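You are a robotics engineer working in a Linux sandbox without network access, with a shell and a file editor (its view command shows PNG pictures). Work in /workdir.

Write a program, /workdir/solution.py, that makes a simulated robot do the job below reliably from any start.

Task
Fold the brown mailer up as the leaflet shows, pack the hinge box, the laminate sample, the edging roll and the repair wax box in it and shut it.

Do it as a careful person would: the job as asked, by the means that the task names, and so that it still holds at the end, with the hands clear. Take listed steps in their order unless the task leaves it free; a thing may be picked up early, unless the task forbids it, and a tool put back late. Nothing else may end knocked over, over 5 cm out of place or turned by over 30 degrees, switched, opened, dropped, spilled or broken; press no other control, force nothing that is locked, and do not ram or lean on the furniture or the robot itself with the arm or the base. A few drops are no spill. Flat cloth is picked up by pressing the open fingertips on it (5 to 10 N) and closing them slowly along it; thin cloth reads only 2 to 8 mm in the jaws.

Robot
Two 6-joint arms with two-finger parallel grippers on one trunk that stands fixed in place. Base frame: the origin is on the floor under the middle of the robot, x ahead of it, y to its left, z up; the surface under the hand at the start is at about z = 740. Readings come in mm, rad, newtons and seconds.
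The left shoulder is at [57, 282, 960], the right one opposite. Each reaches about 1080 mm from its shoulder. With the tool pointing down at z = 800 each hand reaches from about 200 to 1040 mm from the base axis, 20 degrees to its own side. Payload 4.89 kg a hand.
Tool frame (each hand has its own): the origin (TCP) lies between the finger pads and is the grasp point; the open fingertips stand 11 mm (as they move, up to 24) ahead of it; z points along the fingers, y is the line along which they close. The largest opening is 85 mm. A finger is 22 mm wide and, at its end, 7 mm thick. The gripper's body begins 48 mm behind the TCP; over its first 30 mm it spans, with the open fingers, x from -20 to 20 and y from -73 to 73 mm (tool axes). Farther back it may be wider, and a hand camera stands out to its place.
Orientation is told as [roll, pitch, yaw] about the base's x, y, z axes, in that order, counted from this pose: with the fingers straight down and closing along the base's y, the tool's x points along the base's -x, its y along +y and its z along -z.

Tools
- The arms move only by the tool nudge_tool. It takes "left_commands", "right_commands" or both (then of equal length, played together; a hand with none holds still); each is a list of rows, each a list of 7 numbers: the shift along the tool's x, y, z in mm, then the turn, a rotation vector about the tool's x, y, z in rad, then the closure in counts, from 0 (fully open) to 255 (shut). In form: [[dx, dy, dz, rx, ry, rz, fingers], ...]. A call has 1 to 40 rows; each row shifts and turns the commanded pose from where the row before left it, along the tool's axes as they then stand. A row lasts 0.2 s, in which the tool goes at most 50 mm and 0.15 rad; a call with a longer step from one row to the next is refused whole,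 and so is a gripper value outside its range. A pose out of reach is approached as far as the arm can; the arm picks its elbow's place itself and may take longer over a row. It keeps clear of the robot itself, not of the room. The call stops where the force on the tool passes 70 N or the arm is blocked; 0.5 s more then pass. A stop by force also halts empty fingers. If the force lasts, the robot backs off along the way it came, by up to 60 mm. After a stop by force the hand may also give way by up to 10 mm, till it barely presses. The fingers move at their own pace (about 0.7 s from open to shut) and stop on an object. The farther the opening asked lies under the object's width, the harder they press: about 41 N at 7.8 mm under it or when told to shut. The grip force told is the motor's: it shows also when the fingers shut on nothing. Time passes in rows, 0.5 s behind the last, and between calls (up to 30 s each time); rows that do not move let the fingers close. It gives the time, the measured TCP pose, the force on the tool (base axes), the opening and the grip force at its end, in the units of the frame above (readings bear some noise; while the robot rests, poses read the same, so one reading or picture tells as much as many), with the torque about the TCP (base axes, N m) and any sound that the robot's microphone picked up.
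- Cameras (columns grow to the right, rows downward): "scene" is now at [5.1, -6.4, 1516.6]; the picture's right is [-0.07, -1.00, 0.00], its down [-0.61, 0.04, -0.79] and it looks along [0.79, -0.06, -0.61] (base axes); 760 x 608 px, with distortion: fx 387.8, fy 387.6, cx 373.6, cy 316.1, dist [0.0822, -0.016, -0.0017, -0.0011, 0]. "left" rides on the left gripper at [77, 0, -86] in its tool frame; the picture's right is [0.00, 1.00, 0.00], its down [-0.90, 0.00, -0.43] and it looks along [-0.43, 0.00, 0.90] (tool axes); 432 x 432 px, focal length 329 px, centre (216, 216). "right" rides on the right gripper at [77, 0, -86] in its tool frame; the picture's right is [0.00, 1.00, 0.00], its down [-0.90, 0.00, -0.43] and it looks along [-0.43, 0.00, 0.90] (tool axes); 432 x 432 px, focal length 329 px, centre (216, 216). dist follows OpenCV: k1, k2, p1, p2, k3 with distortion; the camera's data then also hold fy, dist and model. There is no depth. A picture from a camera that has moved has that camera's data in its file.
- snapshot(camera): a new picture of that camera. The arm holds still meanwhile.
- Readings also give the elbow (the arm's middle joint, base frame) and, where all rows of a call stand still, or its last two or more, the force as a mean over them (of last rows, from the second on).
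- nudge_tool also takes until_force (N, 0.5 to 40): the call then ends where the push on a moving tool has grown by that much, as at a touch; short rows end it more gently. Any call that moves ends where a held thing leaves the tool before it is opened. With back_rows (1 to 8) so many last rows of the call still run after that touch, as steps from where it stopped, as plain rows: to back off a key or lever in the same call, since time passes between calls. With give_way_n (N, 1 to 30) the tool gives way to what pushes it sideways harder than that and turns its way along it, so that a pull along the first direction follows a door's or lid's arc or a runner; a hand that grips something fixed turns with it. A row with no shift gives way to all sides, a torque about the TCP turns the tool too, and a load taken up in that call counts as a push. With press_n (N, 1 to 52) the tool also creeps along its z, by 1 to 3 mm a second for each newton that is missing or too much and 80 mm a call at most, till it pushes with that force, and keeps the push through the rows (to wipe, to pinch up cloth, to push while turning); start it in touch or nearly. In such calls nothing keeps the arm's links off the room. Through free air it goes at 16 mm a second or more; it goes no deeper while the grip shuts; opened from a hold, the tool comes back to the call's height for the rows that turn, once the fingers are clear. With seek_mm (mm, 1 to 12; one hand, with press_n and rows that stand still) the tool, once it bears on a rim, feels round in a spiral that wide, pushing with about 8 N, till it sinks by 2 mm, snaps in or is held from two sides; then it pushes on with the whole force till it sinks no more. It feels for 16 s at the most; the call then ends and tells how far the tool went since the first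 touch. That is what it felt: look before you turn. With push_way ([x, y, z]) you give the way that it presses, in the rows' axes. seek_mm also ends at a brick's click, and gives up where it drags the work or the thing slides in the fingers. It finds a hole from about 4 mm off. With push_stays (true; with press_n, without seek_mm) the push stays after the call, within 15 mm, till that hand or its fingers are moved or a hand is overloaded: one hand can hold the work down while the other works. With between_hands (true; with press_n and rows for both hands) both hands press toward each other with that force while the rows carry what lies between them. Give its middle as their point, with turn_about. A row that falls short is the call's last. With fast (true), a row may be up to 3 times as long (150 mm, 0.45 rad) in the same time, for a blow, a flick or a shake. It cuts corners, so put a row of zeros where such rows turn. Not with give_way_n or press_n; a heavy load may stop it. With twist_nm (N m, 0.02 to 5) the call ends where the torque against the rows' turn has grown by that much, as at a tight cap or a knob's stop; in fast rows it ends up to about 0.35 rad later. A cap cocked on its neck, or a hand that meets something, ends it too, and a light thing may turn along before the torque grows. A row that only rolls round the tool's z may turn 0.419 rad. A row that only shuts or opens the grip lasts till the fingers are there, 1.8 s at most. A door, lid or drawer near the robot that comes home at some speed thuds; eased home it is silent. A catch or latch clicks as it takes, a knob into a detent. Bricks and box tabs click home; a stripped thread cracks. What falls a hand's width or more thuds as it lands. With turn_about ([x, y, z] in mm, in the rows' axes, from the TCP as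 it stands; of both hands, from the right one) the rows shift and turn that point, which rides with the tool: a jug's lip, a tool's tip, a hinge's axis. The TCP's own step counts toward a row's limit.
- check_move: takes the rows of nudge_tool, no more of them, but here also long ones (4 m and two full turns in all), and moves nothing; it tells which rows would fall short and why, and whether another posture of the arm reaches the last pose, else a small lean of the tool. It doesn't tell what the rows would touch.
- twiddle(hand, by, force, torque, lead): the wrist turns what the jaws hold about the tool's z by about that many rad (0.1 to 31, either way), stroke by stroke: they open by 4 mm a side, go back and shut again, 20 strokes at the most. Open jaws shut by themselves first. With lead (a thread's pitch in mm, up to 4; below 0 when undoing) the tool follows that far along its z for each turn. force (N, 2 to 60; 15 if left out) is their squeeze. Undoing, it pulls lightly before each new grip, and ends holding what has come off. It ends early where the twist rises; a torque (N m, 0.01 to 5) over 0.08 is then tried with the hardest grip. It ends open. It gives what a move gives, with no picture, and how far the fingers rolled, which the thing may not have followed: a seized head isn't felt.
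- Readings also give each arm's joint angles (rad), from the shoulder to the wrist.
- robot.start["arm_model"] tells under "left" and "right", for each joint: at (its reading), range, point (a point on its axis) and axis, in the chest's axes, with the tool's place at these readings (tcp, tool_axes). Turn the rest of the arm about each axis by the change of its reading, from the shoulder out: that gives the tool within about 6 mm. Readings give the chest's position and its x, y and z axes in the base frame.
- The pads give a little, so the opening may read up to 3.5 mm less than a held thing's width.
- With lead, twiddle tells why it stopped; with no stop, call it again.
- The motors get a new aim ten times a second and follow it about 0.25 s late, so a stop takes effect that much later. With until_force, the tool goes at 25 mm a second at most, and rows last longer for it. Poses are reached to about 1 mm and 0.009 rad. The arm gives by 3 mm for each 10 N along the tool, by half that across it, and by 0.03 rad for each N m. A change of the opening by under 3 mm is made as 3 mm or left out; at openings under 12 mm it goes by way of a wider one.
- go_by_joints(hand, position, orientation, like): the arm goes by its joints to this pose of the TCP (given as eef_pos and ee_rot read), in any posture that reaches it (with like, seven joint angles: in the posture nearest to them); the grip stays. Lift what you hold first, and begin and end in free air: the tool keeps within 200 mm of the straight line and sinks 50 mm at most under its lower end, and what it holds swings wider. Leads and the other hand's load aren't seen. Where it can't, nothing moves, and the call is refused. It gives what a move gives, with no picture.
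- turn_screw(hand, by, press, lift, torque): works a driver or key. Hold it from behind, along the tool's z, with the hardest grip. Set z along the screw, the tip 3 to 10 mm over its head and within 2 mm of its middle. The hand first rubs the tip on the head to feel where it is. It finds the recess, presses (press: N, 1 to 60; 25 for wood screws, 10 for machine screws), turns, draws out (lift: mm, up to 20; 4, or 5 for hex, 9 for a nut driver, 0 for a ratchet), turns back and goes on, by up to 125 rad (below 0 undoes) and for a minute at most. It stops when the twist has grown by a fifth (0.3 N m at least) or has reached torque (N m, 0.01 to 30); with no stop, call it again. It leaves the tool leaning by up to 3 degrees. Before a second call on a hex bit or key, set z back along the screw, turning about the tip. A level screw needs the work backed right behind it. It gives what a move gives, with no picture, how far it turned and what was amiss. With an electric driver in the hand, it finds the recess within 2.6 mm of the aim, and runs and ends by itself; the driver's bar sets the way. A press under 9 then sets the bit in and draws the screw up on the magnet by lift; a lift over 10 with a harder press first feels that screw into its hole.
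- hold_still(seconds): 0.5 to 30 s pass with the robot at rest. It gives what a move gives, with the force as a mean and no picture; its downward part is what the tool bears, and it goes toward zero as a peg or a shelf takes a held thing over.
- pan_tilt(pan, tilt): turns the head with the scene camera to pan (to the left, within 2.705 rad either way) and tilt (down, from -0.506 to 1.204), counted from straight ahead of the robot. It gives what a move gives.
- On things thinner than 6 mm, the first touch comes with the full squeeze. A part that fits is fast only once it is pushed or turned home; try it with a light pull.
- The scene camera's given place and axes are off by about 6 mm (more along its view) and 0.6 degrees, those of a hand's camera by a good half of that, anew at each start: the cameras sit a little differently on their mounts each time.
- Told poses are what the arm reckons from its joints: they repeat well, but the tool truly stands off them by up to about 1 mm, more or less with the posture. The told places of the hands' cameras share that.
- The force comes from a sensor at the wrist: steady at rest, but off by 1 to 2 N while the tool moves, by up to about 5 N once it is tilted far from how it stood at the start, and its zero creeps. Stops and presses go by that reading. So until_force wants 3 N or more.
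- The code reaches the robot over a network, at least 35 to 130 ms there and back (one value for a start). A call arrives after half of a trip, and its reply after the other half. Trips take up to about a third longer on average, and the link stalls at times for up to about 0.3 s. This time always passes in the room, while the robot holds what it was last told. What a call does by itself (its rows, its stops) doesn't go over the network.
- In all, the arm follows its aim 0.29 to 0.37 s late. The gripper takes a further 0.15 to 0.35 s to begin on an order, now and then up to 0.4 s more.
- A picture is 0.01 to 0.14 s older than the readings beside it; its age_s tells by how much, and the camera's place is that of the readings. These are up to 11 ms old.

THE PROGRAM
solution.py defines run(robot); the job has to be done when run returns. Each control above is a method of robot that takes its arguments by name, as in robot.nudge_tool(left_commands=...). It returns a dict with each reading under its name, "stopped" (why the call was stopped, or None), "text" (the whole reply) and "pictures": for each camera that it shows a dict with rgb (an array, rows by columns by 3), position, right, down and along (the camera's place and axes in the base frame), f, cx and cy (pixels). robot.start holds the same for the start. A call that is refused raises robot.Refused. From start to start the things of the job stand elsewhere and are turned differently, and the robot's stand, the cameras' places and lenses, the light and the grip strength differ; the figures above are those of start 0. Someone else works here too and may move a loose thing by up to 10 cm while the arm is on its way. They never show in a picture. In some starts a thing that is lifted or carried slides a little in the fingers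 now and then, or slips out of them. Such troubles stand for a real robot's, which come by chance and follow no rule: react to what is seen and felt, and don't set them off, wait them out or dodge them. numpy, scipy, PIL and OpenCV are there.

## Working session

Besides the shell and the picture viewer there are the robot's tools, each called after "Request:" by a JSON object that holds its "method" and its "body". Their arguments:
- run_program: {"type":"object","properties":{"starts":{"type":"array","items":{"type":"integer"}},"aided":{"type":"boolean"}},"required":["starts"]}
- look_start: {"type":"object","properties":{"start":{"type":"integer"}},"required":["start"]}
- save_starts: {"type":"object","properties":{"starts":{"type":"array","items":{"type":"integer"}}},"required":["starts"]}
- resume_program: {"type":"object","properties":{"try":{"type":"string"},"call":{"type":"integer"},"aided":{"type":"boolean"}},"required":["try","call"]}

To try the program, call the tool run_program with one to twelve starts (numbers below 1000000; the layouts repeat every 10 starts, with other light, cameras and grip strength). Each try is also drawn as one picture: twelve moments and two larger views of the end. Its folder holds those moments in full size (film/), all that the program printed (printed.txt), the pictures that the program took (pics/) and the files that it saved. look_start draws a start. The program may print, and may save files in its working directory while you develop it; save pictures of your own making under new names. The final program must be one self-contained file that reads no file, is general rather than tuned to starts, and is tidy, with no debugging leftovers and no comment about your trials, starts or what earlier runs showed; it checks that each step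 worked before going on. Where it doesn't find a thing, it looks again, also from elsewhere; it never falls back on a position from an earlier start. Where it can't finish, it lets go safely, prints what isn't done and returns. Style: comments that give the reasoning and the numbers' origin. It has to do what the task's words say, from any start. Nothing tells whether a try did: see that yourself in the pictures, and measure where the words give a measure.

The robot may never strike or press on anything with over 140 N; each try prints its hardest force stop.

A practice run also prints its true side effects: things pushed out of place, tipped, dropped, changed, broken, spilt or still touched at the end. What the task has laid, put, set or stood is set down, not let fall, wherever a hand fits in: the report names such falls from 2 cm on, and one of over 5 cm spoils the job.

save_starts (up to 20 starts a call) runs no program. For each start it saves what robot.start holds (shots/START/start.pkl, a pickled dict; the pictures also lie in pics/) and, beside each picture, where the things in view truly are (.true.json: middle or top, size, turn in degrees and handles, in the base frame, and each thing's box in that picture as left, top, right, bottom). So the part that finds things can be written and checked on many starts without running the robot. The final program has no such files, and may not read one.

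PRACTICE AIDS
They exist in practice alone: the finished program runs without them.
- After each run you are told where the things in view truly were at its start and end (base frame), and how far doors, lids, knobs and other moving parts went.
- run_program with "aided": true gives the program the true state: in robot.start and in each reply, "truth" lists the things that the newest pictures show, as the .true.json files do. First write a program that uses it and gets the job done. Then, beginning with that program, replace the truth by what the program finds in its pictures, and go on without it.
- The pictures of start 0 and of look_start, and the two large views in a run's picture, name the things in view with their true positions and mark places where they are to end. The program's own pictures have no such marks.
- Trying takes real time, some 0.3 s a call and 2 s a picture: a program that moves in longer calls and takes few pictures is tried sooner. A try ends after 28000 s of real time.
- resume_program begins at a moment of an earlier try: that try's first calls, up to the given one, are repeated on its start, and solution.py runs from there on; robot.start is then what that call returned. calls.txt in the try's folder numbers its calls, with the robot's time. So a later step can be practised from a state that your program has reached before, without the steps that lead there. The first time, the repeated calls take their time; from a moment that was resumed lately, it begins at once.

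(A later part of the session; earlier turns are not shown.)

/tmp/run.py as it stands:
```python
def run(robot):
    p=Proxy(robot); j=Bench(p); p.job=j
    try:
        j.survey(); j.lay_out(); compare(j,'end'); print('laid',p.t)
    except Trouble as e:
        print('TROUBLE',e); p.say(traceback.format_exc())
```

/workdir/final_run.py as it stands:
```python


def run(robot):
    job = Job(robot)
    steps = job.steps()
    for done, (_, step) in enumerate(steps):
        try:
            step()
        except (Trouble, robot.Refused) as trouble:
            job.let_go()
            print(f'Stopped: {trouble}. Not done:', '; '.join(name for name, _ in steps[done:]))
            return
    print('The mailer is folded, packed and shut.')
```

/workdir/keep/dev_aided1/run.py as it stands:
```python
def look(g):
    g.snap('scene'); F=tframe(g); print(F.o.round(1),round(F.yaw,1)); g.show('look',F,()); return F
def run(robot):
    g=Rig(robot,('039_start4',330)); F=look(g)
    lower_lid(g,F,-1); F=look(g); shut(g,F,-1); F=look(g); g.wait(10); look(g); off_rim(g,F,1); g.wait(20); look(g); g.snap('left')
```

```bash
cd /workdir && wc -l src/*.py final_run.py dev/*.py && cat src/f_fold.py
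```

```text
   105 src/a_geo.py
   243 src/b_see.py
   142 src/c_find.py
   175 src/d_arms.py
   330 src/e_lay.py
   314 src/f_fold.py
   182 src/g_pack.py
   231 src/h_shut.py
    13 final_run.py
    98 dev/col.py
    27 dev/col2.py
     6 dev/crop.py
    17 dev/geo.py
    73 dev/hooks.py
    28 dev/kin.py
    23 dev/lib0.py
   152 dev/lib1.py
    23 dev/off.py
    14 dev/ortho.py
    38 dev/reach.py
     1 dev/resume.py
    30 dev/run.py
    61 dev/st1.py
    60 dev/st2.py
    83 dev/st3.py
    39 dev/st4.py
  2508 total


# ---------------------------------------------------------------- folding the tray
# A crease springs back to about 0.57 of the angle it was held at for a few seconds, and it can
# go no further than 162 degrees. So whatever is to stand at 90 is folded right over first.
# One hand always presses the base onto the table while the other folds.

# From 135 degrees on, a long wall's ears wedge on the flat side walls and are bent backward.
# Taken fast, that jolts the holding hand; so these angles follow each other closely.
FOLD_OVER = (130, *range(134, 160, 2), 164, 172, 180)


def behind_panel(F, crease, out, angle, radius, R, along, clear=0.0):
    """Shut fingertips on the outer face of a panel that lay along `out` and is raised by angle."""
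    direction, normal = out * cosd(angle) + W * sind(angle), out * sind(angle) - W * cosd(angle)
    return F.pose(np.add(crease, along) + direction * radius
                  + normal * (standoff(normal, R) + clear), R)


def back_wall_way(F, angle):
    """The finger lifts wall and lid together, then moves down onto the wall to fold it over."""
    R = ori(180, lin(angle, (95, 135), (50, 42)), lin(angle, (90, 115), (0, 55)))
    return behind_panel(F, (0, 64, 1.5), V, angle, lin(angle, (105, 122), (135, 50)), R,
                        U * lin(angle, (95, 130), (72, 40)),
                        lin(angle, (0, 60, 90, 100, 120), (0, 0, 5, 5, 0)))


def front_wall_way(F, s, angle):
    R = ori(-90, lin(angle, (20, 90), (45, 25)), az(s, lin(angle, (20, 90), (-90, -40))))
    return behind_panel(F, (0, -64, 1.5), -V, angle, 47, R, s * 32 * U)


def ear_way(F, s, end, angle):
    """An ear of the back (end = 1) or front (-1) wall, which stands, swung about its upright crease.
    The hand twists and leans as it goes, to keep its body off the lid and the other hand."""
    if end > 0:
        R = ori(az(s, lin(angle, (30, 100), (0, -70))), lin(angle, (60, 130), (35, 25)),
                az(s, lin(angle, (-50, 0, 90, 130), (20, 0, -50, -80))))
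    else:
        R = ori(az(s, lin(angle, (0, 120), (-90, -20))), 15, az(s, lin(angle, (60, 140), (-20, 50))))
    direction = np.array([s * cosd(angle), -end * sind(angle), 0])
    normal = np.array([s * sind(angle), end * cosd(angle), 0])
    return F.pose((100 * s, 64 * end, 26) + lin(angle, (-55, -20), (66, 44)) * direction
                  + normal * standoff(normal, R), R)


def side_wall_way(F, s, angle):
    """The side of the fingers, slanting up from the table's edge, under the outer wall's front."""
    k = 1.5 + 15.5 * cosd(angle) + 9 * sind(angle)
    p = (s * (103.4 + 52 * cosd(angle) + k * sind(angle)), -65.5,
         1.5 + 52 * sind(angle) - k * cosd(angle))
    return F.pose(p, ori(-90, 45, az(s, lin(angle, (30, 90), (-90, -55)))), (0, 0, 16.1))


def inner_wall_way(F, s, angle, gap):
    """The back of the inner finger on the inner wall, which turns about the 6.8 mm wide top."""
    radius = lin(angle, (0, 90), (46, 44)) + 6.8
    p = (s * (103.4 - radius * sind(angle) + 1.5 * cosd(angle)), -22,
         64.4 + radius * cosd(angle) + 1.5 * sind(angle))
    return F.pose(p, ori(), tips(gap, s * (gap / 2 + 7)))


def astride(F, s, gap, w, outer, v, lean=0):
    """Fingers astride the double wall, the outer pad at u = outer."""
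    return (*F.pose((s * (outer - max(gap, 10) / 2), v, w), ori(-90, lean, -90), tips(gap)), gap)


class Tray(Bench):
    def look(self, eyes, angles=None):
        """Finds the mailer again in new pictures from these hands and the head (0)."""
        views = [self.view(s) for s in eyes]
        for slack in (4, 15):
            state, agree = track(views, self.state, angles or {}, slack)
            # Over 100 points of the outline agree in each view when the fit is right.
            if agree > 60 * len(views):
                self.state = state
                return views
        raise Trouble('the mailer does not look as it should')

    def insist(self, s, step, *args):
        """Up to three goes at a step of hand s, which raises Trouble unless it worked."""
        for goes_left in (2, 1, 0):
            try:
                return step(s, *args)
            except Trouble as trouble:
                if not goes_left:
                    raise
                print(f'Trying again: {trouble}.')
                self.arms.lift(s, 100)
                self.stand_by(s)
                self.look([s, 0])

    def check_fold(self, s, name, span, least):
        """Panel `name` should now stand square; `span` is where else it might be."""
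        self.state[name] = 90
        self.look([s, 0], {name: span})
        if self.state[name] < least:
            raise Trouble(f'the panel "{name}" stands at only {self.state[name]:.0f} degrees')

    def press_base(self, s, u, v, R, depth=20, gap=0):
        """Aims `depth` under the base; the arm gives about 1.8 N a mm, so that is 30 to 35 N."""
        F, low = self.frame, 3 + 11 * abs(R[2, 0]) + (7 + gap / 2) * abs(R[2, 1])
        self.arms.move(s, F.pose((u, v, low + 8), R, tips(gap)), step=30)
        self.arms.move(s, F.pose((u, v, low), R, tips(gap)),
                       F.pose((u, v - 0.2 * depth, low - depth), R, tips(gap)), step=5)
        if self.arms.force(s)[2] < 6:
            raise Trouble('the hand does not bear on the base')

    def hold_flat(self, s):
        """Leaning to its own side, clear of both long walls as they fold over."""
        R = ori(az(s, -95), 28, az(s, -14))
        self.arms.move(s, self.frame.pose((s * 70, 0, 110), R), gap=0)
        self.press_base(s, s * 32, 26, R)
        self.look([-s, 0])

    def hold_inside(self, s):
        """Nearly upright, between the ears that are already in."""
        R = ori(az(-s, -60), 15, az(-s, 185))
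        self.arms.move(s, self.frame.pose((s * 45, 12, 120), R), gap=0)
        self.press_base(s, s * 20, 12, R, 18)

    def stand_by(self, s):
        self.arms.move(s, self.frame.pose((s * 220, -10, 160), ori(-90, 20, az(s, 0))), rest=1)

    def change_hands(self, s):
        """Hand s takes over the holding."""
        self.arms.lift(-s, 110)
        self.stand_by(-s)
        self.realign(s)
        self.hold_inside(s)
        self.look([-s, 0])

    def realign(self, s):
        """Folding makes the mailer creep, but each side wall has to overhang the table by 15 mm or
        more. Two open fingertips on the base slide it back."""
        arms, F, home, R = self.arms, self.frame, self.workplace, ori()
        if -12 < F.x - home.x < 4 and abs(wrap(F.yaw - home.yaw)) < 2.5:
            return
        arms.move(s, (*F.pose((0, 0, 110), R, tips(FULL_GAP)), FULL_GAP))
        self.press_base(s, 0, 0, R, 9, FULL_GAP)
        self.state.update(x=home.x - 2, yaw=home.yaw)
        arms.move(s, self.frame.pose((0, -2, -6), R, tips(FULL_GAP)), step=4, rest=2)
        arms.lift(s, 110)
        self.look([-s, 0])

    def crease(self, s):
        """Presses a wall that is folded over down to its stop, and gives the crease time to set."""
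        for _ in range(5):
            if self.arms.height(s) < 24 or self.arms.force(s)[2] > 50:
                break
            self.arms.move(s, self.arms.shifted(s, -5 * W), step=5)
        self.arms.wait(4)

    def fold_back_wall(self):
        """Pressing on the overhanging front wall tips the blank over the table's edge like a
        seesaw. That lifts the lid, and the right hand slips under its wing."""
        arms, F, wide = self.arms, self.frame, tips(FULL_GAP)
        scoop, steep, flat = ori(180, 50, 0), ori(-90, 25, -90), ori(-90, 40, -90)
        arms.both({-1: [(*F.pose((0, -112, w), steep, wide), FULL_GAP) for w in (80, 14)],
                   1: [(*F.pose((175, 199, 130), scoop), 0)]})
        arms.move(-1, *[F.pose((0, v, w), steep, wide)
                        for v, w in ((-112, 7), (-111, -6), (-107, -20))], step=5)
        arms.move(1, *[F.pose((u, 199, w), scoop) for u, w in ((175, 55), (130, 13), (105, 13))],
                  step=15)
        arms.move(-1, F.pose((0, -111, -6), steep, wide), F.pose((0, -112, 15), steep, wide), step=5)
        arms.move(-1, F.pose((0, -100, 50), steep, wide), F.pose((0, -10, 45), flat, wide))
        arms.move(-1, F.pose((0, -10, 22), flat, wide), step=6)
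        self.press_base(-1, 0, -10, flat, gap=FULL_GAP)
        arms.move(1, F.pose((72, 199, 13), scoop), step=10)
        self.state.update({'back': 12, 'lid': 5, 'right wing': 55})
        self.look([0], {'back': (0, 15), 'right wing': (0, 60)})
        F = self.frame
        arms.move(1, *[back_wall_way(F, a)
                       for a in (*range(10, 100, 10), *range(100, 130, 5), *FOLD_OVER)], step=12)
        self.crease(1)
        arms.move(1, *[back_wall_way(F, a) for a in (170, 155, *range(140, 70, -10))], step=14)
        arms.move(1, arms.shifted(1, F.R @ (110, 10, 20)), step=25)
        arms.lift(-1, 90)
        arms.move(1, F.pose((220, 20, 200), scoop))
        self.stand_by(1)
        # Folding the wall right over has bent its ears, and the lid, backward.
        self.state.update({'back': 90, 'lid': -23, 'right wing': 33,
                           'left back ear': -44, 'right back ear': -44})
        self.look([1, 0], {'back': (0, 130), 'lid': (-40, 40), 'right wing': (0, 60)})

    def raise_back_wall(self):
        for _ in range(3):
            self.fold_back_wall()
            if self.state['back'] > 60:
                return
            self.state.update(dict.fromkeys(PANELS, 0))
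            self.lay_out()
        raise Trouble('the back wall did not come up')

    def fold_front_wall(self, s):
        """The finger comes up from under the table's edge."""
        arms, F, R = self.arms, self.frame, ori(-90, 45, -90)
        arms.move(s, F.pose((s * 32, -160, 100), R), F.pose((s * 32, -150, -25), R), gap=0)
        arms.move(s, *[front_wall_way(F, s, a) for a in (-22, -10, *range(0, 121, 15), *FOLD_OVER)],
                  step=10)
        self.crease(s)
        arms.move(s, *[front_wall_way(F, s, a) for a in (170, 155, 140, 120, 100, 80)], step=10)
        arms.move(s, arms.shifted(s, F.R @ (0, -10, 70)), step=25)
        self.stand_by(s)
        self.state.update({'left front ear': -44, 'right front ear': -44})
        self.check_fold(s, 'front', (0, 130), 60)

    def fold_ear(self, s, end):
        """The finger comes in from the side, well behind the ear."""
        arms, F = self.arms, self.frame
        p, R = ear_way(F, s, end, -55)
        arms.move(s, (F.pose((s * 220, 0, 130), F.R.T @ R)[0], R), (p + F.R @ (s * 75, 0, 70), R), gap=0)
        arms.move(s, *[(p + F.R @ (s * u, end * v, 0), R) for u, v in ((50, 8), (0, 8), (0, 0))], step=25)
        arms.move(s, *[ear_way(F, s, end, a) for a in (-40, -20, *range(0, 151, 15), 162)],
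                  step=15, rest=10)
        arms.move(s, *[ear_way(F, s, end, a) for a in (140, 120, 100, 80)], step=25)
        arms.move(s, arms.shifted(s, F.R @ (s * 40, -15 * (end > 0), 80)))
        self.stand_by(s)
        self.check_fold(s, f"{SIDE[s]} {'back' if end > 0 else 'front'} ear", (-45, 100), 70)

    def square_walls(self, s):
        """Folding the ears leaves the long walls leaning out by 10 degrees, and the ears too high
        for the side walls to roll over. The back wall is pushed upright by the lid's wing."""
        arms, F, R, Q = self.arms, self.frame, ori(-90, 25, az(s, -60)), ori(-90, 40, az(s, 0))
        arms.move(s, F.pose((s * 70, -100, 100), R), F.pose((s * 60, -95, 48), R))
        arms.move(s, F.pose((s * 60, -73, 48), R), step=6, rest=2)
        lid, shift = panel_places(self.state)['lid']
        behind = F.local(lid @ (0, 245, 0) + shift)[1] + 22
        arms.move(s, F.pose((s * 60, -95, 48), R), F.pose((s * 100, -95, 110), R),
                  *[F.pose((s * u, v, w), Q) for u, v, w in ((215, 20, 150), (200, behind, 145),
                                                             (118, behind, 140))])
        arms.move(s, F.pose((s * 118, 80, 148), Q), step=10)
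        arms.move(s, F.pose((s * 118, 140, 140), Q), F.pose((s * 200, 140, 145), Q), step=15)
        arms.move(s, F.pose((s * 200, -40, 140), Q))
        self.stand_by(s)
        self.state.update(front=92, lid=-20)
        self.check_fold(s, 'back', (65, 95), 85)

    def bend_wing_back(self, s):
        """Folding the back wall by the lid leaves the wing bent into the inner wall's way."""
        arms, F, R = self.arms, self.frame, ori(-90, 15, az(s, -60))
        arms.move(s, F.pose((s * 135, 0, 150), R), F.pose((s * 128, 25, 112), R), gap=0)
        arms.move(s, F.pose((s * 128, 100, 104), R), step=12, rest=5)
        arms.move(s, F.pose((s * 128, 25, 112), R), step=20)
        self.state[SIDE[s] + ' wing'] = 0

    def roll_side(self, s):
        """Raises the outer wall, tips the inner wall over the ears with one finger, and closes the
        fingers astride both to bring it down."""
        arms, F = self.arms, self.frame
        p, R = side_wall_way(F, s, -8)
        arms.move(s, (p + F.R @ (0, -50, 110), R), (p + F.R @ (0, -40, 0), R), gap=0)
        arms.move(s, (p, R), step=12)
        arms.move(s, *[side_wall_way(F, s, a) for a in (*np.linspace(-8, 50, 6), 60, 70, 80)], step=8)
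        # The hand swings out to the side before it climbs, or its links would catch the wall's edge.
        arms.move(s, *[F.pose((s * u, v, w), ori(-90, lean, az(s, toward))) for u, v, w, lean, toward in (
            (123, -50, 47, 45, -15), (123, -25, 52, 45, 0), (130, -22, 105, 28, 0), (142, -22, 112, 0, 0))],
            step=15)
        arms.move(s, gap=55)
        arms.move(s, *[inner_wall_way(F, s, a, 55) for a in (0, 10, 20, 30, 45, 60, 75, 90)], step=8)
        arms.clicks = 0
        arms.move(s, *[astride(F, s, *a) for a in (
            (55, 56, 111, -22), (55, 42, 108, -22), (45, 32, 106, -18), (36, 22, 106, -12),
            (28, 17, 106, -8), (20, 17, 105.5, -8), (14, 17, 105.5, -8))], step=5, rest=1)

    def press_tabs(self, s):
        """Leant by 35 degrees, the gripper's palm meets the top of the wall when the fingertips are
        16 mm up. It presses while the fingers close, so that the two tabs are swept along the base
        and drop into their slots; a pinch without that load would take them just past."""
        arms, F = self.arms, self.frame

        def lower(gap, w, **options):
            arms.move(s, astride(F, s, gap, w, 105.5, 8, 35), step=4, **options)

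        for load in (8, 3, 12, 6):
            lower(14, 24)
            lower(14, load)
            lower(6, load, rest=2)
            for w in (load - 6, -4, -8):
                if arms.clicks < 2 and arms.force(s)[2] < 45:
                    lower(6, w)
            arms.move(s, (arms.pose(s)[0] + W, arms.aim[s][1]), step=8)
            if arms.clicks >= 2:
                self.state.update({f'{SIDE[s]} {name}': 90 for name in ('outer', 'top', 'inner')})
                return
            arms.move(s, gap=14)
        raise Trouble(f'the tabs of the {SIDE[s]} wall did not click home')

    def flatten_top(self, s):
        """The pinch leaves the top of the wall sloping by 10 degrees."""
        arms, F = self.arms, self.frame
        arms.move(s, (*F.pose((s * 99, -15, 85), ori()), 0), rest=2)
        arms.move(s, F.pose((s * 99, -15, 52), ori()), step=4, rest=8)
        arms.lift(s, 50)

    def slide_in(self, s):
        """With the wall still pinched, draws the tray wholly onto the table."""
        arms, F = self.arms, self.frame
        arms.lift(-s, 110)
        self.stand_by(-s)
        shift = self.table[0] + 75 - F.x
        arms.move(s, arms.shifted(s, shift * U), step=8)
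        self.state['x'] += shift

    def lock_side(self, s, last):
        self.roll_side(s)
        self.press_tabs(s)
        if last:
            self.slide_in(s)
        self.arms.move(s, gap=24)
        self.arms.lift(s, 100)
        self.flatten_top(s)
        self.stand_by(s)
        self.look([s, 0])
```

```bash
cd /workdir && cat src/a_geo.py src/d_arms.py
```

```text
import contextlib
import itertools
import math
import re

import cv2
import numpy as np
from scipy.optimize import least_squares
from scipy.spatial import cKDTree
from scipy.spatial.transform import Rotation

# ---------------------------------------------------------------- geometry
# Lengths are in mm, angles in degrees. A Frame has its origin on the table; the box's frame
# has u to the right, v from the front wall to the lid, and w up.

U, V, W = np.eye(3)
TABLE_Z = 740.0
TOOL_DOWN = np.diag([-1.0, 1.0, -1.0])


class Trouble(Exception):
    """A step did not work."""


def sind(a):
    return math.sin(math.radians(a))


def cosd(a):
    return math.cos(math.radians(a))


def wrap(a, period=360):
    return (a + period / 2) % period - period / 2


def norm(v):
    return float(np.linalg.norm(v))


def lin(x, xs, ys):
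    return float(np.interp(x, xs, ys))


def rot(axis, angle):
    return cv2.Rodrigues(np.array(axis, float) * math.radians(angle))[0]


class Frame:
    def __init__(self, x, y, yaw):
        self.x, self.y, self.yaw = x, y, yaw
        self.o, self.R = np.array([x, y, TABLE_Z]), rot(W, yaw)

    def world(self, p):
        return np.array(p, float) @ self.R.T + self.o

    def local(self, p):
        return (np.array(p, float) - self.o) @ self.R

    def pose(self, p, R, point=(0, 0, 24.1)):
        """Tool pose that puts a point of the tool (by default the shut fingertips) at p."""
        R = self.R @ R
        return self.world(p) - R @ np.array(point, float), R


# ---------------------------------------------------------------- the mailer
# Outlines of the flat blank, measured in rectified pictures. The card is 3 mm thick and each
# panel turns about a crease at half that height. Entries: parent, point on the crease, axis
# (a positive angle folds as the leaflet shows), outline.

def both_halves(half):
    return half + [(-u, v) for u, v in half[::-1]]


def make_panels():
    ear = [(100, 67.5), (159.7, 67.5), (159.7, 109.2), (135, 122.7), (100, 125.3)]
    inner = [(173.1, 61.5), (234, 58.5), (234, 46), (237, 45), (237, 23), (234, 22)]
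    panels = {
        'base': (None, None, None, both_halves([(103.4, -64), (103.4, 64)])),
        'front': ('base', (0, -64), -U, both_halves(
            [(100, -64), (100, -127.3), (10, -127.3), (7, -120), (0.1, -117.3)])),
        'back': ('base', (0, 64), U, both_halves([(100, 64), (100, 127)])),
        'lid': ('back', (0, 127), U, both_halves([(92.2, 127), (92.2, 251.7)])),
        'flap': ('lid', (0, 251.7), U, both_halves(
            [(87.5, 251.7), (87.5, 288), (82, 302), (68, 308)])),
    }
    for s, side in SIDE.items():
        for name, parent, u, outline in (
                ('front ear', 'front', 100, [(a, -b) for a, b in ear]),
                ('back ear', 'back', 100, ear),
                ('outer', 'base', 103.4,
                 [(103.4, -65.5), (166.3, -65.5), (166.3, 65.5), (103.4, 65.5)]),
                ('top', side + ' outer', 166.3,
                 [(166.3, -61.5), (173.1, -61.5), (173.1, 61.5), (166.3, 61.5)]),
                ('inner', side + ' top', 173.1,
                 [(a, -b) for a, b in inner] + inner[::-1]),
                ('wing', 'lid', 92.2,
                 [(92.2, 128), (110, 136), (131.5, 155.5), (146, 182), (146.2, 225.5),
                  (92.2, 244.4)])):
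            panels[f'{side} {name}'] = (parent, (s * u, 0), -s * V, [(s * a, b) for a, b in outline])
    return panels


SIDE = {1: 'right', -1: 'left'}
PANELS = make_panels()


# ---------------------------------------------------------------- moving
# A hand is named by its side s: +1 right, -1 left. A waypoint is (position, rotation) of the
# TCP in the room, with the opening as a third entry where it changes.

FULL_GAP = 85.2


def ori(camera=-90, lean=0, toward=0):
    """Fingers down with the camera on the side `camera` (an azimuth, from u to v), and then the
    wrist leant toward the azimuth `toward`."""
    x = np.array([cosd(camera), sind(camera), 0])
    return rot((-sind(toward), cosd(toward), 0), lean) @ np.stack([x, np.cross(-W, x), -W], 1)


def az(s, azimuth):
    """An azimuth given for the right hand, mirrored for the left."""
    return azimuth if s > 0 else 180 - azimuth


def tips(gap, y=0.0):
    """The fingertips in the tool frame: they swing on 56.8 mm links, from 11 to 24 mm ahead."""
    return 0, y, math.sqrt(56.8 ** 2 - (gap / 2 - 5.4) ** 2) - 32.4


def standoff(normal, R):
    """From the middle of the card to the middle of the shut 22 x 14 mm fingertips touching it."""
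    return 1.5 + 11 * abs(normal @ R[:, 0]) + 7 * abs(normal @ R[:, 1])


def split(R):
    """A rotation as lean and twist. Blending these never winds the wrist the long way round."""
    axis = np.cross(W, -R[:, 2])
    lean = axis / max(norm(axis), 1e-9) * math.atan2(norm(axis), -R[2, 2])
    twist = Rotation.from_rotvec(-lean).as_matrix() @ R @ TOOL_DOWN.T
    return np.array([lean[0], lean[1], math.atan2(twist[1, 0], twist[0, 0])])


def join(a):
    return (Rotation.from_rotvec([a[0], a[1], 0])
            * Rotation.from_rotvec([0, 0, a[2]])).as_matrix() @ TOOL_DOWN


def rows_needed(a, b, step):
    """Rows between two waypoints, at most `step` mm and 0.12 rad each (0.15 is allowed)."""
    return max(1, math.ceil(max(norm(b[0] - a[0]) / step,
                                norm(split(b[1]) - split(a[1])) / 0.1217) - 1e-6))


def blend(a, b, n):
    sa, sb = split(a[1]), split(b[1])
    return [(a[0] + (b[0] - a[0]) * t, join(sa + (sb - sa) * t), a[2] + (b[2] - a[2]) * t)
            for t in np.arange(1, n + 1) / n]


def as_rows(start, way):
    rows, (p, R) = [], start[:2]
    for q, Q, gap in way:
        turn = Rotation.from_matrix(R.T @ Q).as_rotvec()
        closure = round(min(max(255 * (1 - gap / FULL_GAP), 0), 255))
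        rows.append([*map(float, R.T @ (q - p)), *map(float, turn), int(closure)])
        p, R = q, Q
    return rows


class Slipped(Trouble):
    """The thing being carried has left the fingers."""


class Arms:
    def __init__(self, robot):
        self.robot, self.last = robot, robot.start
        self.aim = {s: (*self.pose(s), self.read(s, 'finger_gap')) for s in SIDE}
        self.clicks, self.carrying = 0, None

    def read(self, s, name):
        return self.last[f'{SIDE[s]}_{name}']

    def pose(self, s):
        R = Rotation.from_euler('xyz', self.read(s, 'ee_rot')).as_matrix() @ TOOL_DOWN
        return np.array(self.read(s, 'eef_pos'), float), R

    def force(self, s):
        return np.array(self.read(s, 'wrist_force'))

    def height(self, s):
        """Of the shut fingertips over the table."""
        p, R = self.pose(s)
        return (p + R @ tips(0))[2] - TABLE_Z

    def shifted(self, s, shift):
        return self.aim[s][0] + shift, self.aim[s][1]

    def wait(self, seconds):
        self.last = self.robot.hold_still(seconds=seconds)

    def reaches(self, s, *way):
        poses = [self.aim[s]] + [(p, R, self.aim[s][2]) for p, R in way]
        dense = [w for a, b in zip(poses, poses[1:]) for w in blend(a, b, 6)]
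        reply = self.robot.check_move(**{SIDE[s] + '_commands': as_rows(self.aim[s], dense)})
        return not falls_short(reply['text'])

    def play(self, ways, **options):
        rows = {SIDE[s] + '_commands': as_rows(self.aim[s], way) for s, way in ways.items()}
        self.last = self.robot.nudge_tool(**rows, **options)
        self.clicks += self.last['text'].count('click')
        self.aim.update({s: way[-1] for s, way in ways.items()})
        stopped = self.last['stopped']
        if not stopped:
            if falls_short(self.last['text']):
                self.aim.update({s: (*self.pose(s), self.aim[s][2]) for s in ways})
                raise Trouble('a pose is out of reach')
            return None
        # After a stop both hands' commands count from where they are, so a hand that was
        # holding the mailer down has to be told to press again.
        row = re.search(r'row (\d+)', stopped)
        row = min(int(row.group(1)) if row else 1, *map(len, ways.values())) - 1
        idle = {s: aim for s, aim in self.aim.items() if s not in ways}
        self.aim = {s: (*self.pose(s), (ways[s][row] if s in ways else idle[s])[2]) for s in SIDE}
        for s, aim in idle.items():
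            if 2 < norm(aim[0] - self.aim[s][0]) < 40:
                self.play({s: blend(self.aim[s], aim, 3)})
        return row, stopped

    def both(self, ways, step=45, rest=0, touch=None):
        """Takes each hand through its waypoints, in step with the other. With `touch` (N) the
        move ends at such a push; returns whether it did."""
        dense, now = {s: [] for s in ways}, {s: self.aim[s] for s in ways}
        for i in range(max(map(len, ways.values()))):
            goal = {s: (*way[min(i, len(way) - 1)], now[s][2])[:3] for s, way in ways.items()}
            n = max(rows_needed(now[s], goal[s], step) for s in ways)
            for s in ways:
                dense[s] += blend(now[s], goal[s], n)
            now = goal
        dense = {s: way + way[-1:] * rest for s, way in dense.items()}
        jolts = 0
        while any(dense.values()):
            stop = self.play({s: way[:40] for s, way in dense.items()},
                             **({'until_force': touch} if touch else {}))
            if self.carrying and self.read(self.carrying, 'grip_force') < 5:
                self.carrying = None
                raise Slipped('a thing slipped out of the fingers')
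            if not stop:
                dense = {s: way[40:] for s, way in dense.items()}
                continue
            jolt = any(f'{SIDE[s]} hand' in stop[1] for s in SIDE if s not in ways)
            jolts += jolt
            if 'left the tool' in stop[1] or (jolt and jolts < 3):
                # Card sliding out from between the fingers, or jolting the hand that holds the
                # mailer down, is part of folding: carry on.
                n = max(rows_needed(self.aim[s], way[stop[0]], step) for s, way in dense.items())
                dense = {s: blend(self.aim[s], way[stop[0]], n) + way[stop[0] + 1:]
                         for s, way in dense.items()}
            elif touch:
                return True
            else:
                raise Trouble('the arm was stopped: ' + stop[1])
        return False

    def move(self, s, *way, gap=None, **options):
        """One hand through its waypoints; `gap` sets its opening from the first row on."""
        if gap is not None:
            self.aim[s] = (*self.aim[s][:2], gap)
        return self.both({s: list(way) or [self.aim[s]]}, **options)

    def lift(self, s, height):
        """Eases off whatever the hand presses on, then goes straight up."""
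        p, R = self.pose(s)[0], self.aim[s][1]
        self.move(s, (p + 5 * W, R), step=8)
        self.move(s, (p + height * W, R), step=40)


def falls_short(text):
    return 'out of reach' in text or 'short' in text
```

```bash
cd /workdir && cat src/h_shut.py dev/run.py dev/hooks.py dev/resume.py; cat mk
```

```text
# ---------------------------------------------------------------- shutting
# The lid turns about the top of the back wall. Its opening is counted from shut (0); left alone
# it stands at about 113 degrees.

LID_HINGE, LID_LENGTH = np.array([0, 64, 64.5]), 124.7


def lid_axes(opening):
    """Along the lid from its hinge, and out of its inner face."""
    return (np.array([0, -cosd(opening), sind(opening)]),
            np.array([0, -sind(opening), -cosd(opening)]))


def wing_fork_way(F, s, opening, angle, gap, turn=None):
    """Fingers astride a wing, coming from above and outside; they lead it by 8 degrees."""
    along, inward = lid_axes(opening)
    turn = angle + 8 * (angle > 0) if turn is None else turn
    out = s * cosd(turn) * U + sind(turn) * inward
    x, z = cosd(55) * out - sind(55) * along, -sind(55) * out - cosd(55) * along
    p = LID_HINGE + 62 * along + s * (92.2 + 24 * cosd(angle)) * U + 24 * sind(angle) * inward
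    return (*F.pose(p, np.stack([x, np.cross(z, x), z], 1), tips(gap)), gap)


def wing_push_way(F, s, opening, angle, clear=0.0):
    """Shut fingertips on the outer face of a wing."""
    along, inward = lid_axes(opening)
    R = ori(az(s, lin(angle, (30, 130), (-90, -60))), lin(angle, (30, 130), (50, 35)),
            az(s, lin(angle, (0, 60, 140), (18, 0, -55))))
    radius, normal = lin(angle, (0, 90), (41, 44)), s * sind(angle) * U - cosd(angle) * inward
    return F.pose(LID_HINGE + lin(angle, (0, 90), (52, 62)) * along
                  + s * (92.2 + radius * cosd(angle)) * U + radius * sind(angle) * inward
                  + normal * (clear + standoff(normal, R)), R)


def flap_way(F, s, opening, angle, gap, lean, radius=22):
    """Fingers astride the flap."""
    p = (LID_HINGE + LID_LENGTH * lid_axes(opening)[0] + radius * lid_axes(opening - angle)[0]
         + s * 40 * U)
    return (*F.pose(p, ori(az(s, 0), lean, -90), tips(gap)), gap)


def lid_way(F, s, opening, clear=0.0):
    """Shut fingertips on the lid's outer face."""
    along, inward = lid_axes(opening)
    R = ori(-90, lin(opening, (50, 110), (0, 12)), az(s, 0))
    return F.pose(LID_HINGE + 108 * along - inward * (clear + standoff(inward, R)) + s * 10 * U, R)


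def rear_finger_way(F, s, opening, gap, lean, radius=89):
    """The rear finger of the open hand on the lid."""
    along, inward = lid_axes(opening)
    return (*F.pose(LID_HINGE + radius * along - 1.5 * inward + s * 25 * U,
                    ori(az(s, 0), lean, -90), tips(gap, -s * gap / 2)), gap)


def tuck_way(F, s, opening, angle):
    """One fingertip on the lid and one on the flap, each 36 mm from the crease between them."""
    (along, inward), (down, inside) = lid_axes(opening), lid_axes(opening - angle)
    crease = LID_HINGE + LID_LENGTH * along + s * 25 * U
    a, b = crease - 36 * along - 1.5 * inward, crease + 36 * down - 1.5 * inside
    gap = norm(a - b)
    return (*F.pose((a + b) / 2, ori(az(s, 0), angle / 2 - opening, -90), tips(gap)), gap)


class Job(Packer):
    @property
    def opening(self):
        return 180 - self.state['back'] - self.state['lid']

    def fold_wing(self, s):
        name = SIDE[s] + ' wing'
        self.hold_rim(-s, 22)
        self.stand_by(s)
        self.look([s, 0])
        if self.state[name] < 25:
            self.turn_wing(s)
        self.push_wing(s)
        self.state.update(back=90, lid=-22)
        self.check_fold(s, name, (-10, 100), 80)

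    def turn_wing(self, s):
        """A push from behind would swing the whole lid, so the wing is first turned in the fingers."""
        arms, F = self.arms, self.frame
        p, R, gap = wing_fork_way(F, s, self.opening, 0, 70)
        arms.move(s, (F.pose((s * 230, 20, 170), ori())[0], R, gap), (p - 60 * R[:, 2], R))
        arms.move(s, (p, R), step=15)
        arms.move(s, *[wing_fork_way(F, s, b, 0, g) for b, g in ((self.opening, 40), (110, 20), (108, 8))],
                  step=10, rest=3)
        arms.move(s, *[wing_fork_way(F, s, 108, a, 8) for a in (10, 20, 35, 50, 65, 80)], step=12)
        arms.move(s, *[wing_fork_way(F, s, 110, a, g, a) for a, g in ((65, 10), (50, 20), (40, 36))],
                  step=15)
        arms.move(s, arms.shifted(s, -60 * arms.aim[s][1][:, 2]), step=20)

    def push_wing(self, s):
        """From the side, right over onto the lid."""
        arms, F = self.arms, self.frame
        p, R = wing_push_way(F, s, 118, 20, 10)
        arms.move(s, (p + F.R @ (s * 60, 0, 30), R, 0))
        arms.move(s, (p, R), step=20)
        arms.move(s, *[wing_push_way(F, s, lin(a, (30, 80, 150), (114, 106, 112)), a)
                       for a in (*range(30, 170, 15), 178)], step=10)
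        arms.wait(4)
        arms.move(s, *[wing_push_way(F, s, 112, a) for a in range(160, 50, -20)], step=20)
        arms.move(s, arms.shifted(s, F.R @ (s * 70, -20, 40)))
        self.stand_by(s)

    def fold_flap(self, s):
        """Turned between the fingers by 100 degrees, it stays at about 57."""
        if self.holder == s:
            self.hold_rim(-s, 22)
            self.look([s, 0])
        arms, F = self.arms, self.frame
        p, R, gap = flap_way(F, s, self.opening, 0, 80, 5)
        arms.move(s, F.pose((s * 200, 0, 250), ori(az(s, -45), 10, -90)), (p + 60 * W, R, gap))
        arms.move(s, (p, R), step=15)
        arms.move(s, *[flap_way(F, s, b, 0, g, 0) for b, g in ((105, 60), (98, 40), (92, 20), (90, 8))],
                  step=10, rest=3)
        angles = (10, 20, 30, 40, 55, 70, 85, 100)
        openings = np.interp(angles, (20, 100), (90, 115))
        arms.move(s, *[flap_way(F, s, b, a, 8, 98 - b + a) for a, b in zip(angles, openings)], step=12)
        arms.wait(3)
        arms.move(s, *[flap_way(F, s, 112, a, g, a - 22) for a, g in ((85, 8), (70, 10), (58, 30))],
                  step=15)
        arms.move(s, flap_way(F, s, 112, 58, 30, 36, 85), step=20)
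        arms.move(s, F.pose((s * 200, 0, 230), ori(-90, 20, az(s, 0))), gap=0)
        self.stand_by(s)
        self.state['flap'] = 57
        self.look([s, 0], {'flap': (0, 90), 'lid': (-30, 20)})
        if self.state['flap'] < 40:
            raise Trouble('the flap is not folded')

    def lower_lid(self, s):
        """Brings the wings down into the tray. One that lands on a wall is felt as a push."""
        arms, F = self.arms, self.frame
        p, R = lid_way(F, s, 122, 8)
        arms.move(s, F.pose((s * 170, 60, 200), F.R.T @ R), (p + F.R @ (s * 130, 0, 0), R), (p, R), gap=0)
        arms.move(s, *[lid_way(F, s, b) for b in (110, 100, 90, 80)], step=10)
        blocked = arms.move(s, *[lid_way(F, s, b) for b in range(70, 20, -10)], step=10, touch=8)
        if not blocked:
            arms.wait(3)
            arms.move(s, *[lid_way(F, s, b) for b in range(40, 90, 10)], step=20)
        arms.lift(s, 70)
        arms.move(s, F.pose((s * 200, 0, 230), ori(-90, 20, az(s, 0))))
        self.stand_by(s)
        self.state['lid'] = 33
        self.look([s, 0], {'lid': (-30, 60), 'flap': (0, 90)})
        if blocked:
            raise Trouble('a wing met a side wall')

    def shut(self, s):
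        """Two fingertips close the angle between lid and flap while they bring the flap's edge
        down behind the front wall. Then the rear one presses the lid home."""
        arms, F = self.arms, self.frame
        p, R, gap = rear_finger_way(F, s, 72, 80, -12, 95)
        arms.move(s, F.pose((s * 200, 0, 230), ori(az(s, -45))), (p + 50 * W, R, gap))
        arms.move(s, (p, R), rear_finger_way(F, s, 62, 75, -14, 92), rear_finger_way(F, s, 52, 70, -16),
                  step=12)
        arms.move(s, *[tuck_way(F, s, *a) for a in ((46, 68), (42, 78), (38, 92), (34, 106), (31, 114),
                                                    (26, 116), (20, 113))], step=6)
        arms.move(s, rear_finger_way(F, s, 19, 60, 25), rear_finger_way(F, s, 18, 84, 10), step=10)
        arms.move(s, *[rear_finger_way(F, s, b, 84, 5) for b in (12, 6, 0, -3)], step=5)
        arms.wait(4)
        arms.move(s, arms.shifted(s, 60 * W), step=10)
        self.stand_by(s)
        self.state['flap'] = 90
        self.check_fold(s, 'lid', (-30, 90), 84)

    def finish(self):
        self.leave_rim()
        self.look([1, -1, 0], {'lid': (-30, 90)})
        if self.state['lid'] < 84:
            raise Trouble('the lid has come open again')

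    def let_go(self):
        """Sets down whatever is held, frees the fingers and takes both hands up."""
        arms = self.arms
        # The hand that holds the mailer down has shut fingers, and goes last.
        for s in sorted(SIDE, key=lambda s: -arms.read(s, 'finger_gap')):
            with contextlib.suppress(Trouble, self.robot.Refused):
                gap = arms.read(s, 'finger_gap')
                if s == arms.carrying:
                    arms.carrying = None
                    arms.move(s, arms.shifted(s, -arms.height(s) * W), step=6, touch=8)
                    arms.move(s, gap=gap + 8, rest=2)
                elif gap > 4:
                    arms.move(s, gap=max(gap, 70), rest=2)
                arms.lift(s, max(180 - arms.height(s), 10))

    def steps(self):
        """What is to be done, in the leaflet's order. The back wall goes up with the right hand
        under the lid; then the hands take turns, each on its own side."""
        def packing(turn, pair):
            return lambda: self.pack(next(name for name in pair
                                          if self.sides[name] == turn * self.sides[WAX]))

        def fold(*args):
            return lambda: self.insist(*args)

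        def close(step):
            # The open lid is at the end of the reach, so the nearer arm works on it.
            return lambda: self.insist(1 if self.table[1] < -25 else -1, step)

        return [
            ('find the mailer and the things', self.survey),
            ('lay the blank at the edge of the table', self.lay_out),
            ('raise the back wall', self.raise_back_wall),
            ('hold the base with the left hand', lambda: self.hold_flat(-1)),
            ('raise the front wall', fold(1, self.fold_front_wall)),
            ('fold the right back ear', fold(1, self.fold_ear, 1)),
            ('fold the right front ear', fold(1, self.fold_ear, -1)),
            ('hold the base with the right hand', lambda: self.change_hands(1)),
            ('fold the left back ear', fold(-1, self.fold_ear, 1)),
            ('fold the left front ear', fold(-1, self.fold_ear, -1)),
            ('set the long walls upright', fold(-1, self.square_walls)),
            ('lock the left side wall', lambda: self.lock_side(-1, False)),
            ('hold the tray with the left hand', lambda: self.change_hands(-1)),
            ('bend the right wing out of the way', lambda: self.bend_wing_back(1)),
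            ('lock the right side wall', lambda: self.lock_side(1, True)),
            ('pack the first thing', packing(1, LARGE)),
            ('pack the second thing', packing(1, SMALL)),
            ('pack the third thing', packing(-1, LARGE)),
            ('pack the fourth thing', packing(-1, SMALL)),
            ('fold the right wing', fold(1, self.fold_wing)),
            ('fold the left wing', fold(-1, self.fold_wing)),
            ('fold the tuck flap', close(self.fold_flap)),
            ('lower the lid', close(self.lower_lid)),
            ('tuck the flap in and shut the lid', close(self.shut)),
            ('take the hands away', self.finish),
        ]
RESUME=[]
NAMES='survey lay back hold front rbe rfe swap lbe lfe square lroll swap2 wingb rroll p1 p2 p3 p4 rwing lwing flap lower shut end'.split()
PATCH={}
exec(open('/workdir/dev/resume.py').read())
def pick(p):
    def t_of(r,n):
        for l in open(f'/workdir/runs/{r}/calls.txt'):
            if l.split()[0]==str(n): return float(l.split()[1])
        return 1e9
    c=[(pickle.load(open(f'/workdir/runs/{r}/s_{s}.pkl','rb')),r,s) for r,s in RESUME]
    return min(c,key=lambda d:abs(t_of(d[1],d[0].get('call',d[0]['n']))-p.start['t']))
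def run(robot):
    p=Proxy(robot); first=0; d=None
    if RESUME and p.start.get('t',9)>1:
        extra='left_eef_pos' not in p.start
        if extra: p.start=robot.hold_still(seconds=0.5)
        d,r,s=pick(p); d['n']+=extra; print('resumed',r,s)
    j=Job(p); p.job=j
    if d:
        j.__dict__.update(d['job']); j.arms.aim=d['aim']; p.n=d['n']; first=NAMES.index(s); j.items={k:Item(k,*v) for k,v in d['items'].items()}
    stop=PATCH.get((r,s),lambda j:None)(j) if d else None
    try:
        for i,(name,(_,f)) in list(enumerate(zip(NAMES,j.steps())))[first:]:
            pickle.dump({'job':{k:v for k,v in j.__dict__.items() if k not in('robot','arms','items') and not callable(v)},'items':{k:(v.size,*v.xy,v.frame.yaw) for k,v in j.items.items()},'aim':j.arms.aim,'n':p.n,'i':i},open(f's_{name}.pkl','wb'))
            p.say('#### step',name,'after call',p.n)
            if name==stop: break
            f()
        print('done',p.t)
    except Trouble as e:
        print('TROUBLE',name,e); p.say(traceback.format_exc()); j.let_go()


# ================= DEV HOOKS
import pickle, sys, traceback, os
PIV={'back wall':(0,64),'front wall':(0,-64),'left outer wall':(-103.4,0),'right outer wall':(103.4,0)}
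FLAT={'left back ear':(-100,96.5),'right back ear':(100,96.5),'left front ear':(-100,-96.3),'right front ear':(100,-96.3),'left inner wall':(-173.1,0),'right inner wall':(173.1,0),'left wall top':(-166.3,0),'right wall top':(166.3,0),'lid':(0,127),'tuck flap':(0,251.7),'left lid wing':(-92.2,188),'right lid wing':(92.2,188)}
TN={'back wall':'back','front wall':'front','tuck flap':'flap'}
for _s in ('left','right'): TN.update({_s+' outer wall':_s+' outer',_s+' wall top':_s+' top',_s+' inner wall':_s+' inner',_s+' lid wing':_s+' wing'})
def tframe(T):
    if 'brown mailer' not in T: return None
    m=T['brown mailer']; A=[(0,0)];B=[m['centre'][:2]]
    for n,t in T.items():
        if n in PIV: A.append(PIV[n]);B.append(t['pivot'][:2])
        elif n in FLAT and t['pivot'][2]<743 and t['centre'][2]<743: A.append(FLAT[n]);B.append(t['pivot'][:2])
    A=np.array(A,float);B=np.array(B,float)
    if len(A)<3: return Frame(m['centre'][0],m['centre'][1],m['yaw'])
    a=A-A.mean(0);b=B-B.mean(0); y=math.degrees(math.atan2((a[:,0]*b[:,1]-a[:,1]*b[:,0]).sum(),(a*b).sum()))
    o=B.mean(0)-rot(W,y)[:2,:2]@A.mean(0)
    return Frame(o[0],o[1],y)
def abbr(n): return ''.join(w[0] for w in n.split())
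class Proxy:
    def __init__(s,r): s.r=r; s.start=r.start; s.Refused=r.Refused; s.n=0; s.job=None; s.T={}; s.f=open('log.txt','w'); s.t=0
    def say(s,*a): print(*a,file=s.f,flush=True)
    def __getattr__(s,name):
        def call(**k):
            r=getattr(s.r,name)(**k); s.n+=1
            if r.get('truth'): s.T={t['name'].replace('brown mailer ',''):t for t in r['truth']}
            fr=[f for f in traceback.extract_stack()[:-1] if f.name not in('play','both','move','lift','wait','view','reaches','<listcomp>','<lambda>','<dictcomp>','<genexpr>')][-1]
            o=f'{s.n} {fr.name}:{fr.lineno}'
            if name in('nudge_tool','hold_still'):
                s.t=r['t']; F=s.job.frame if 'x' in s.job.state else ROOM
                for h in ('left','right'):
                    R=Rotation.from_euler('xyz',r[h+'_ee_rot']).as_matrix()@TOOL_DOWN; g=r[h+'_finger_gap']
                    if h+'_commands' in k or np.linalg.norm(r[h+'_wrist_force'])>4: o+=f" {h[0].upper()}{np.round(F.local(r[h+'_eef_pos']+R@tips(g))).astype(int).tolist()}F{np.round(F.R.T@r[h+'_wrist_force']).astype(int).tolist()}"+(f"g{g:.0f}/{r[h+'_grip_force']:.0f}" if 1<g<84 else '')
                m=s.T.get('brown mailer')
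                if m: o+=f" | {np.round(F.local(m['centre'])).astype(int).tolist()}y{wrap(m['yaw']-F.yaw):.0f}"+(f"t{m['tilt']}" if m['tilt'] else '')
                o+=' '+' '.join(f"{abbr(n)}={t['now']:.0f}" for n,t in sorted(s.T.items()) if 'now' in t and abs(t['now'])>1.6)
                ex=[l[:110] for l in r['text'].split('\n') if not l.startswith(('t:','left_','right_','chest','head','left joints allow','right joints allow','stops so far'))]
                if ex: o+=' TEXT '+str(ex)
                s.say(o.replace(', ',','))
            elif name=='check_move': s.say(o,'check',r['text'][:100])
            return r
        return call
def compare(job,tag):
    p=job.robot; F=tframe(p.T); o=f'{p.n} t={p.t:.0f} ## {tag}'
    if F and 'x' in job.state: o+=f" frame err {np.round(F.local(job.frame.o)[:2],1).tolist()} {wrap(job.frame.yaw-F.yaw):.1f} at {np.round(job.workplace.local(F.o)[:2],1).tolist()} {wrap(F.yaw+90):.1f}"
    for n,t in sorted(p.T.items()):
        if 'now' in t and (abs(t['now'])>2 or abs(job.state.get(TN.get(n,n),0))>2): o+=f" {abbr(n)}={job.state.get(TN.get(n,n),0):.0f}/{t['now']:.0f}"
    p.say(o)
def item_say(job,it,tag):
    p=job.robot; t=p.T.get(it.name) if it else None
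    if it is None: p.say(p.n,'##',tag,'None')
    elif t: p.say(p.n,'##',tag,it.name[:5],np.round(job.frame.local(t['centre'])).astype(int).tolist(),'err',np.round(it.xy-t['centre'][:2],1).tolist(),0 if it.round else round(wrap(it.frame.yaw-t['yaw'],180),1),'tilt',t['tilt'],'misfit',round(it.misfit,1),it.size if it.size!=ITEMS[it.name][1] else '')
    else: p.say(p.n,'##',tag,it.name[:5],np.round(job.frame.local(it.frame.o)).astype(int).tolist(),round(wrap(it.frame.yaw+90,180)),'misfit',round(it.misfit,1))
def wrapm(cls,name,after):
    if not hasattr(cls,name): return
    f=getattr(cls,name)
    def g(self,*a,**k):
        r=f(self,*a,**k); after(self,r,a); return r
    setattr(cls,name,g)
for _n in ('locate_blank','calibrate'): wrapm(Bench,_n,lambda j,r,a,_n=_n:compare(j,_n+f' table {np.round(j.table,1).tolist()}'))
wrapm(Bench,'spot',lambda j,r,a:len(a)>2 and item_say(j,r,'spot '+a[0][:5]))
wrapm(Bench,'survey',lambda j,r,a:[item_say(j,i,'survey') for i in j.items.values()])
wrapm(Bench,'plan_way',lambda j,r,a:j.robot.say('## way',[np.round(w).tolist() for w in r]))
def _saveview(j,v,a):
    p=j.robot; pickle.dump((v.camera,v.picture,j.arms.last and {k:x for k,x in j.arms.last.items() if k not in('pictures','truth')},dict(j.state),j.grey,j.table,p.T),open(f'v{p.n:03d}.pkl','wb'))
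wrapm(Bench,'view',_saveview)
_track=track
def track(views,state,angles,slack):
    r=_track(views,state,angles,slack); AG.append(r[1]); return r
AG=[]
def _look(j,r,a): compare(j,f'look {AG}'); AG.clear()
wrapm(Tray,'look',_look)
RESUME=[]
#!/bin/sh
cd /workdir
if [ "$1" = final ]; then cat src/*.py final_run.py > solution.py; else cat src/*.py dev/hooks.py dev/run.py | sed "s#^exec(open('/workdir/dev/resume.py').read())#@@#" | sed -e '/^@@/{r dev/resume.py' -e 'd}' > solution.py; fi
python3 -m py_compile solution.py
```

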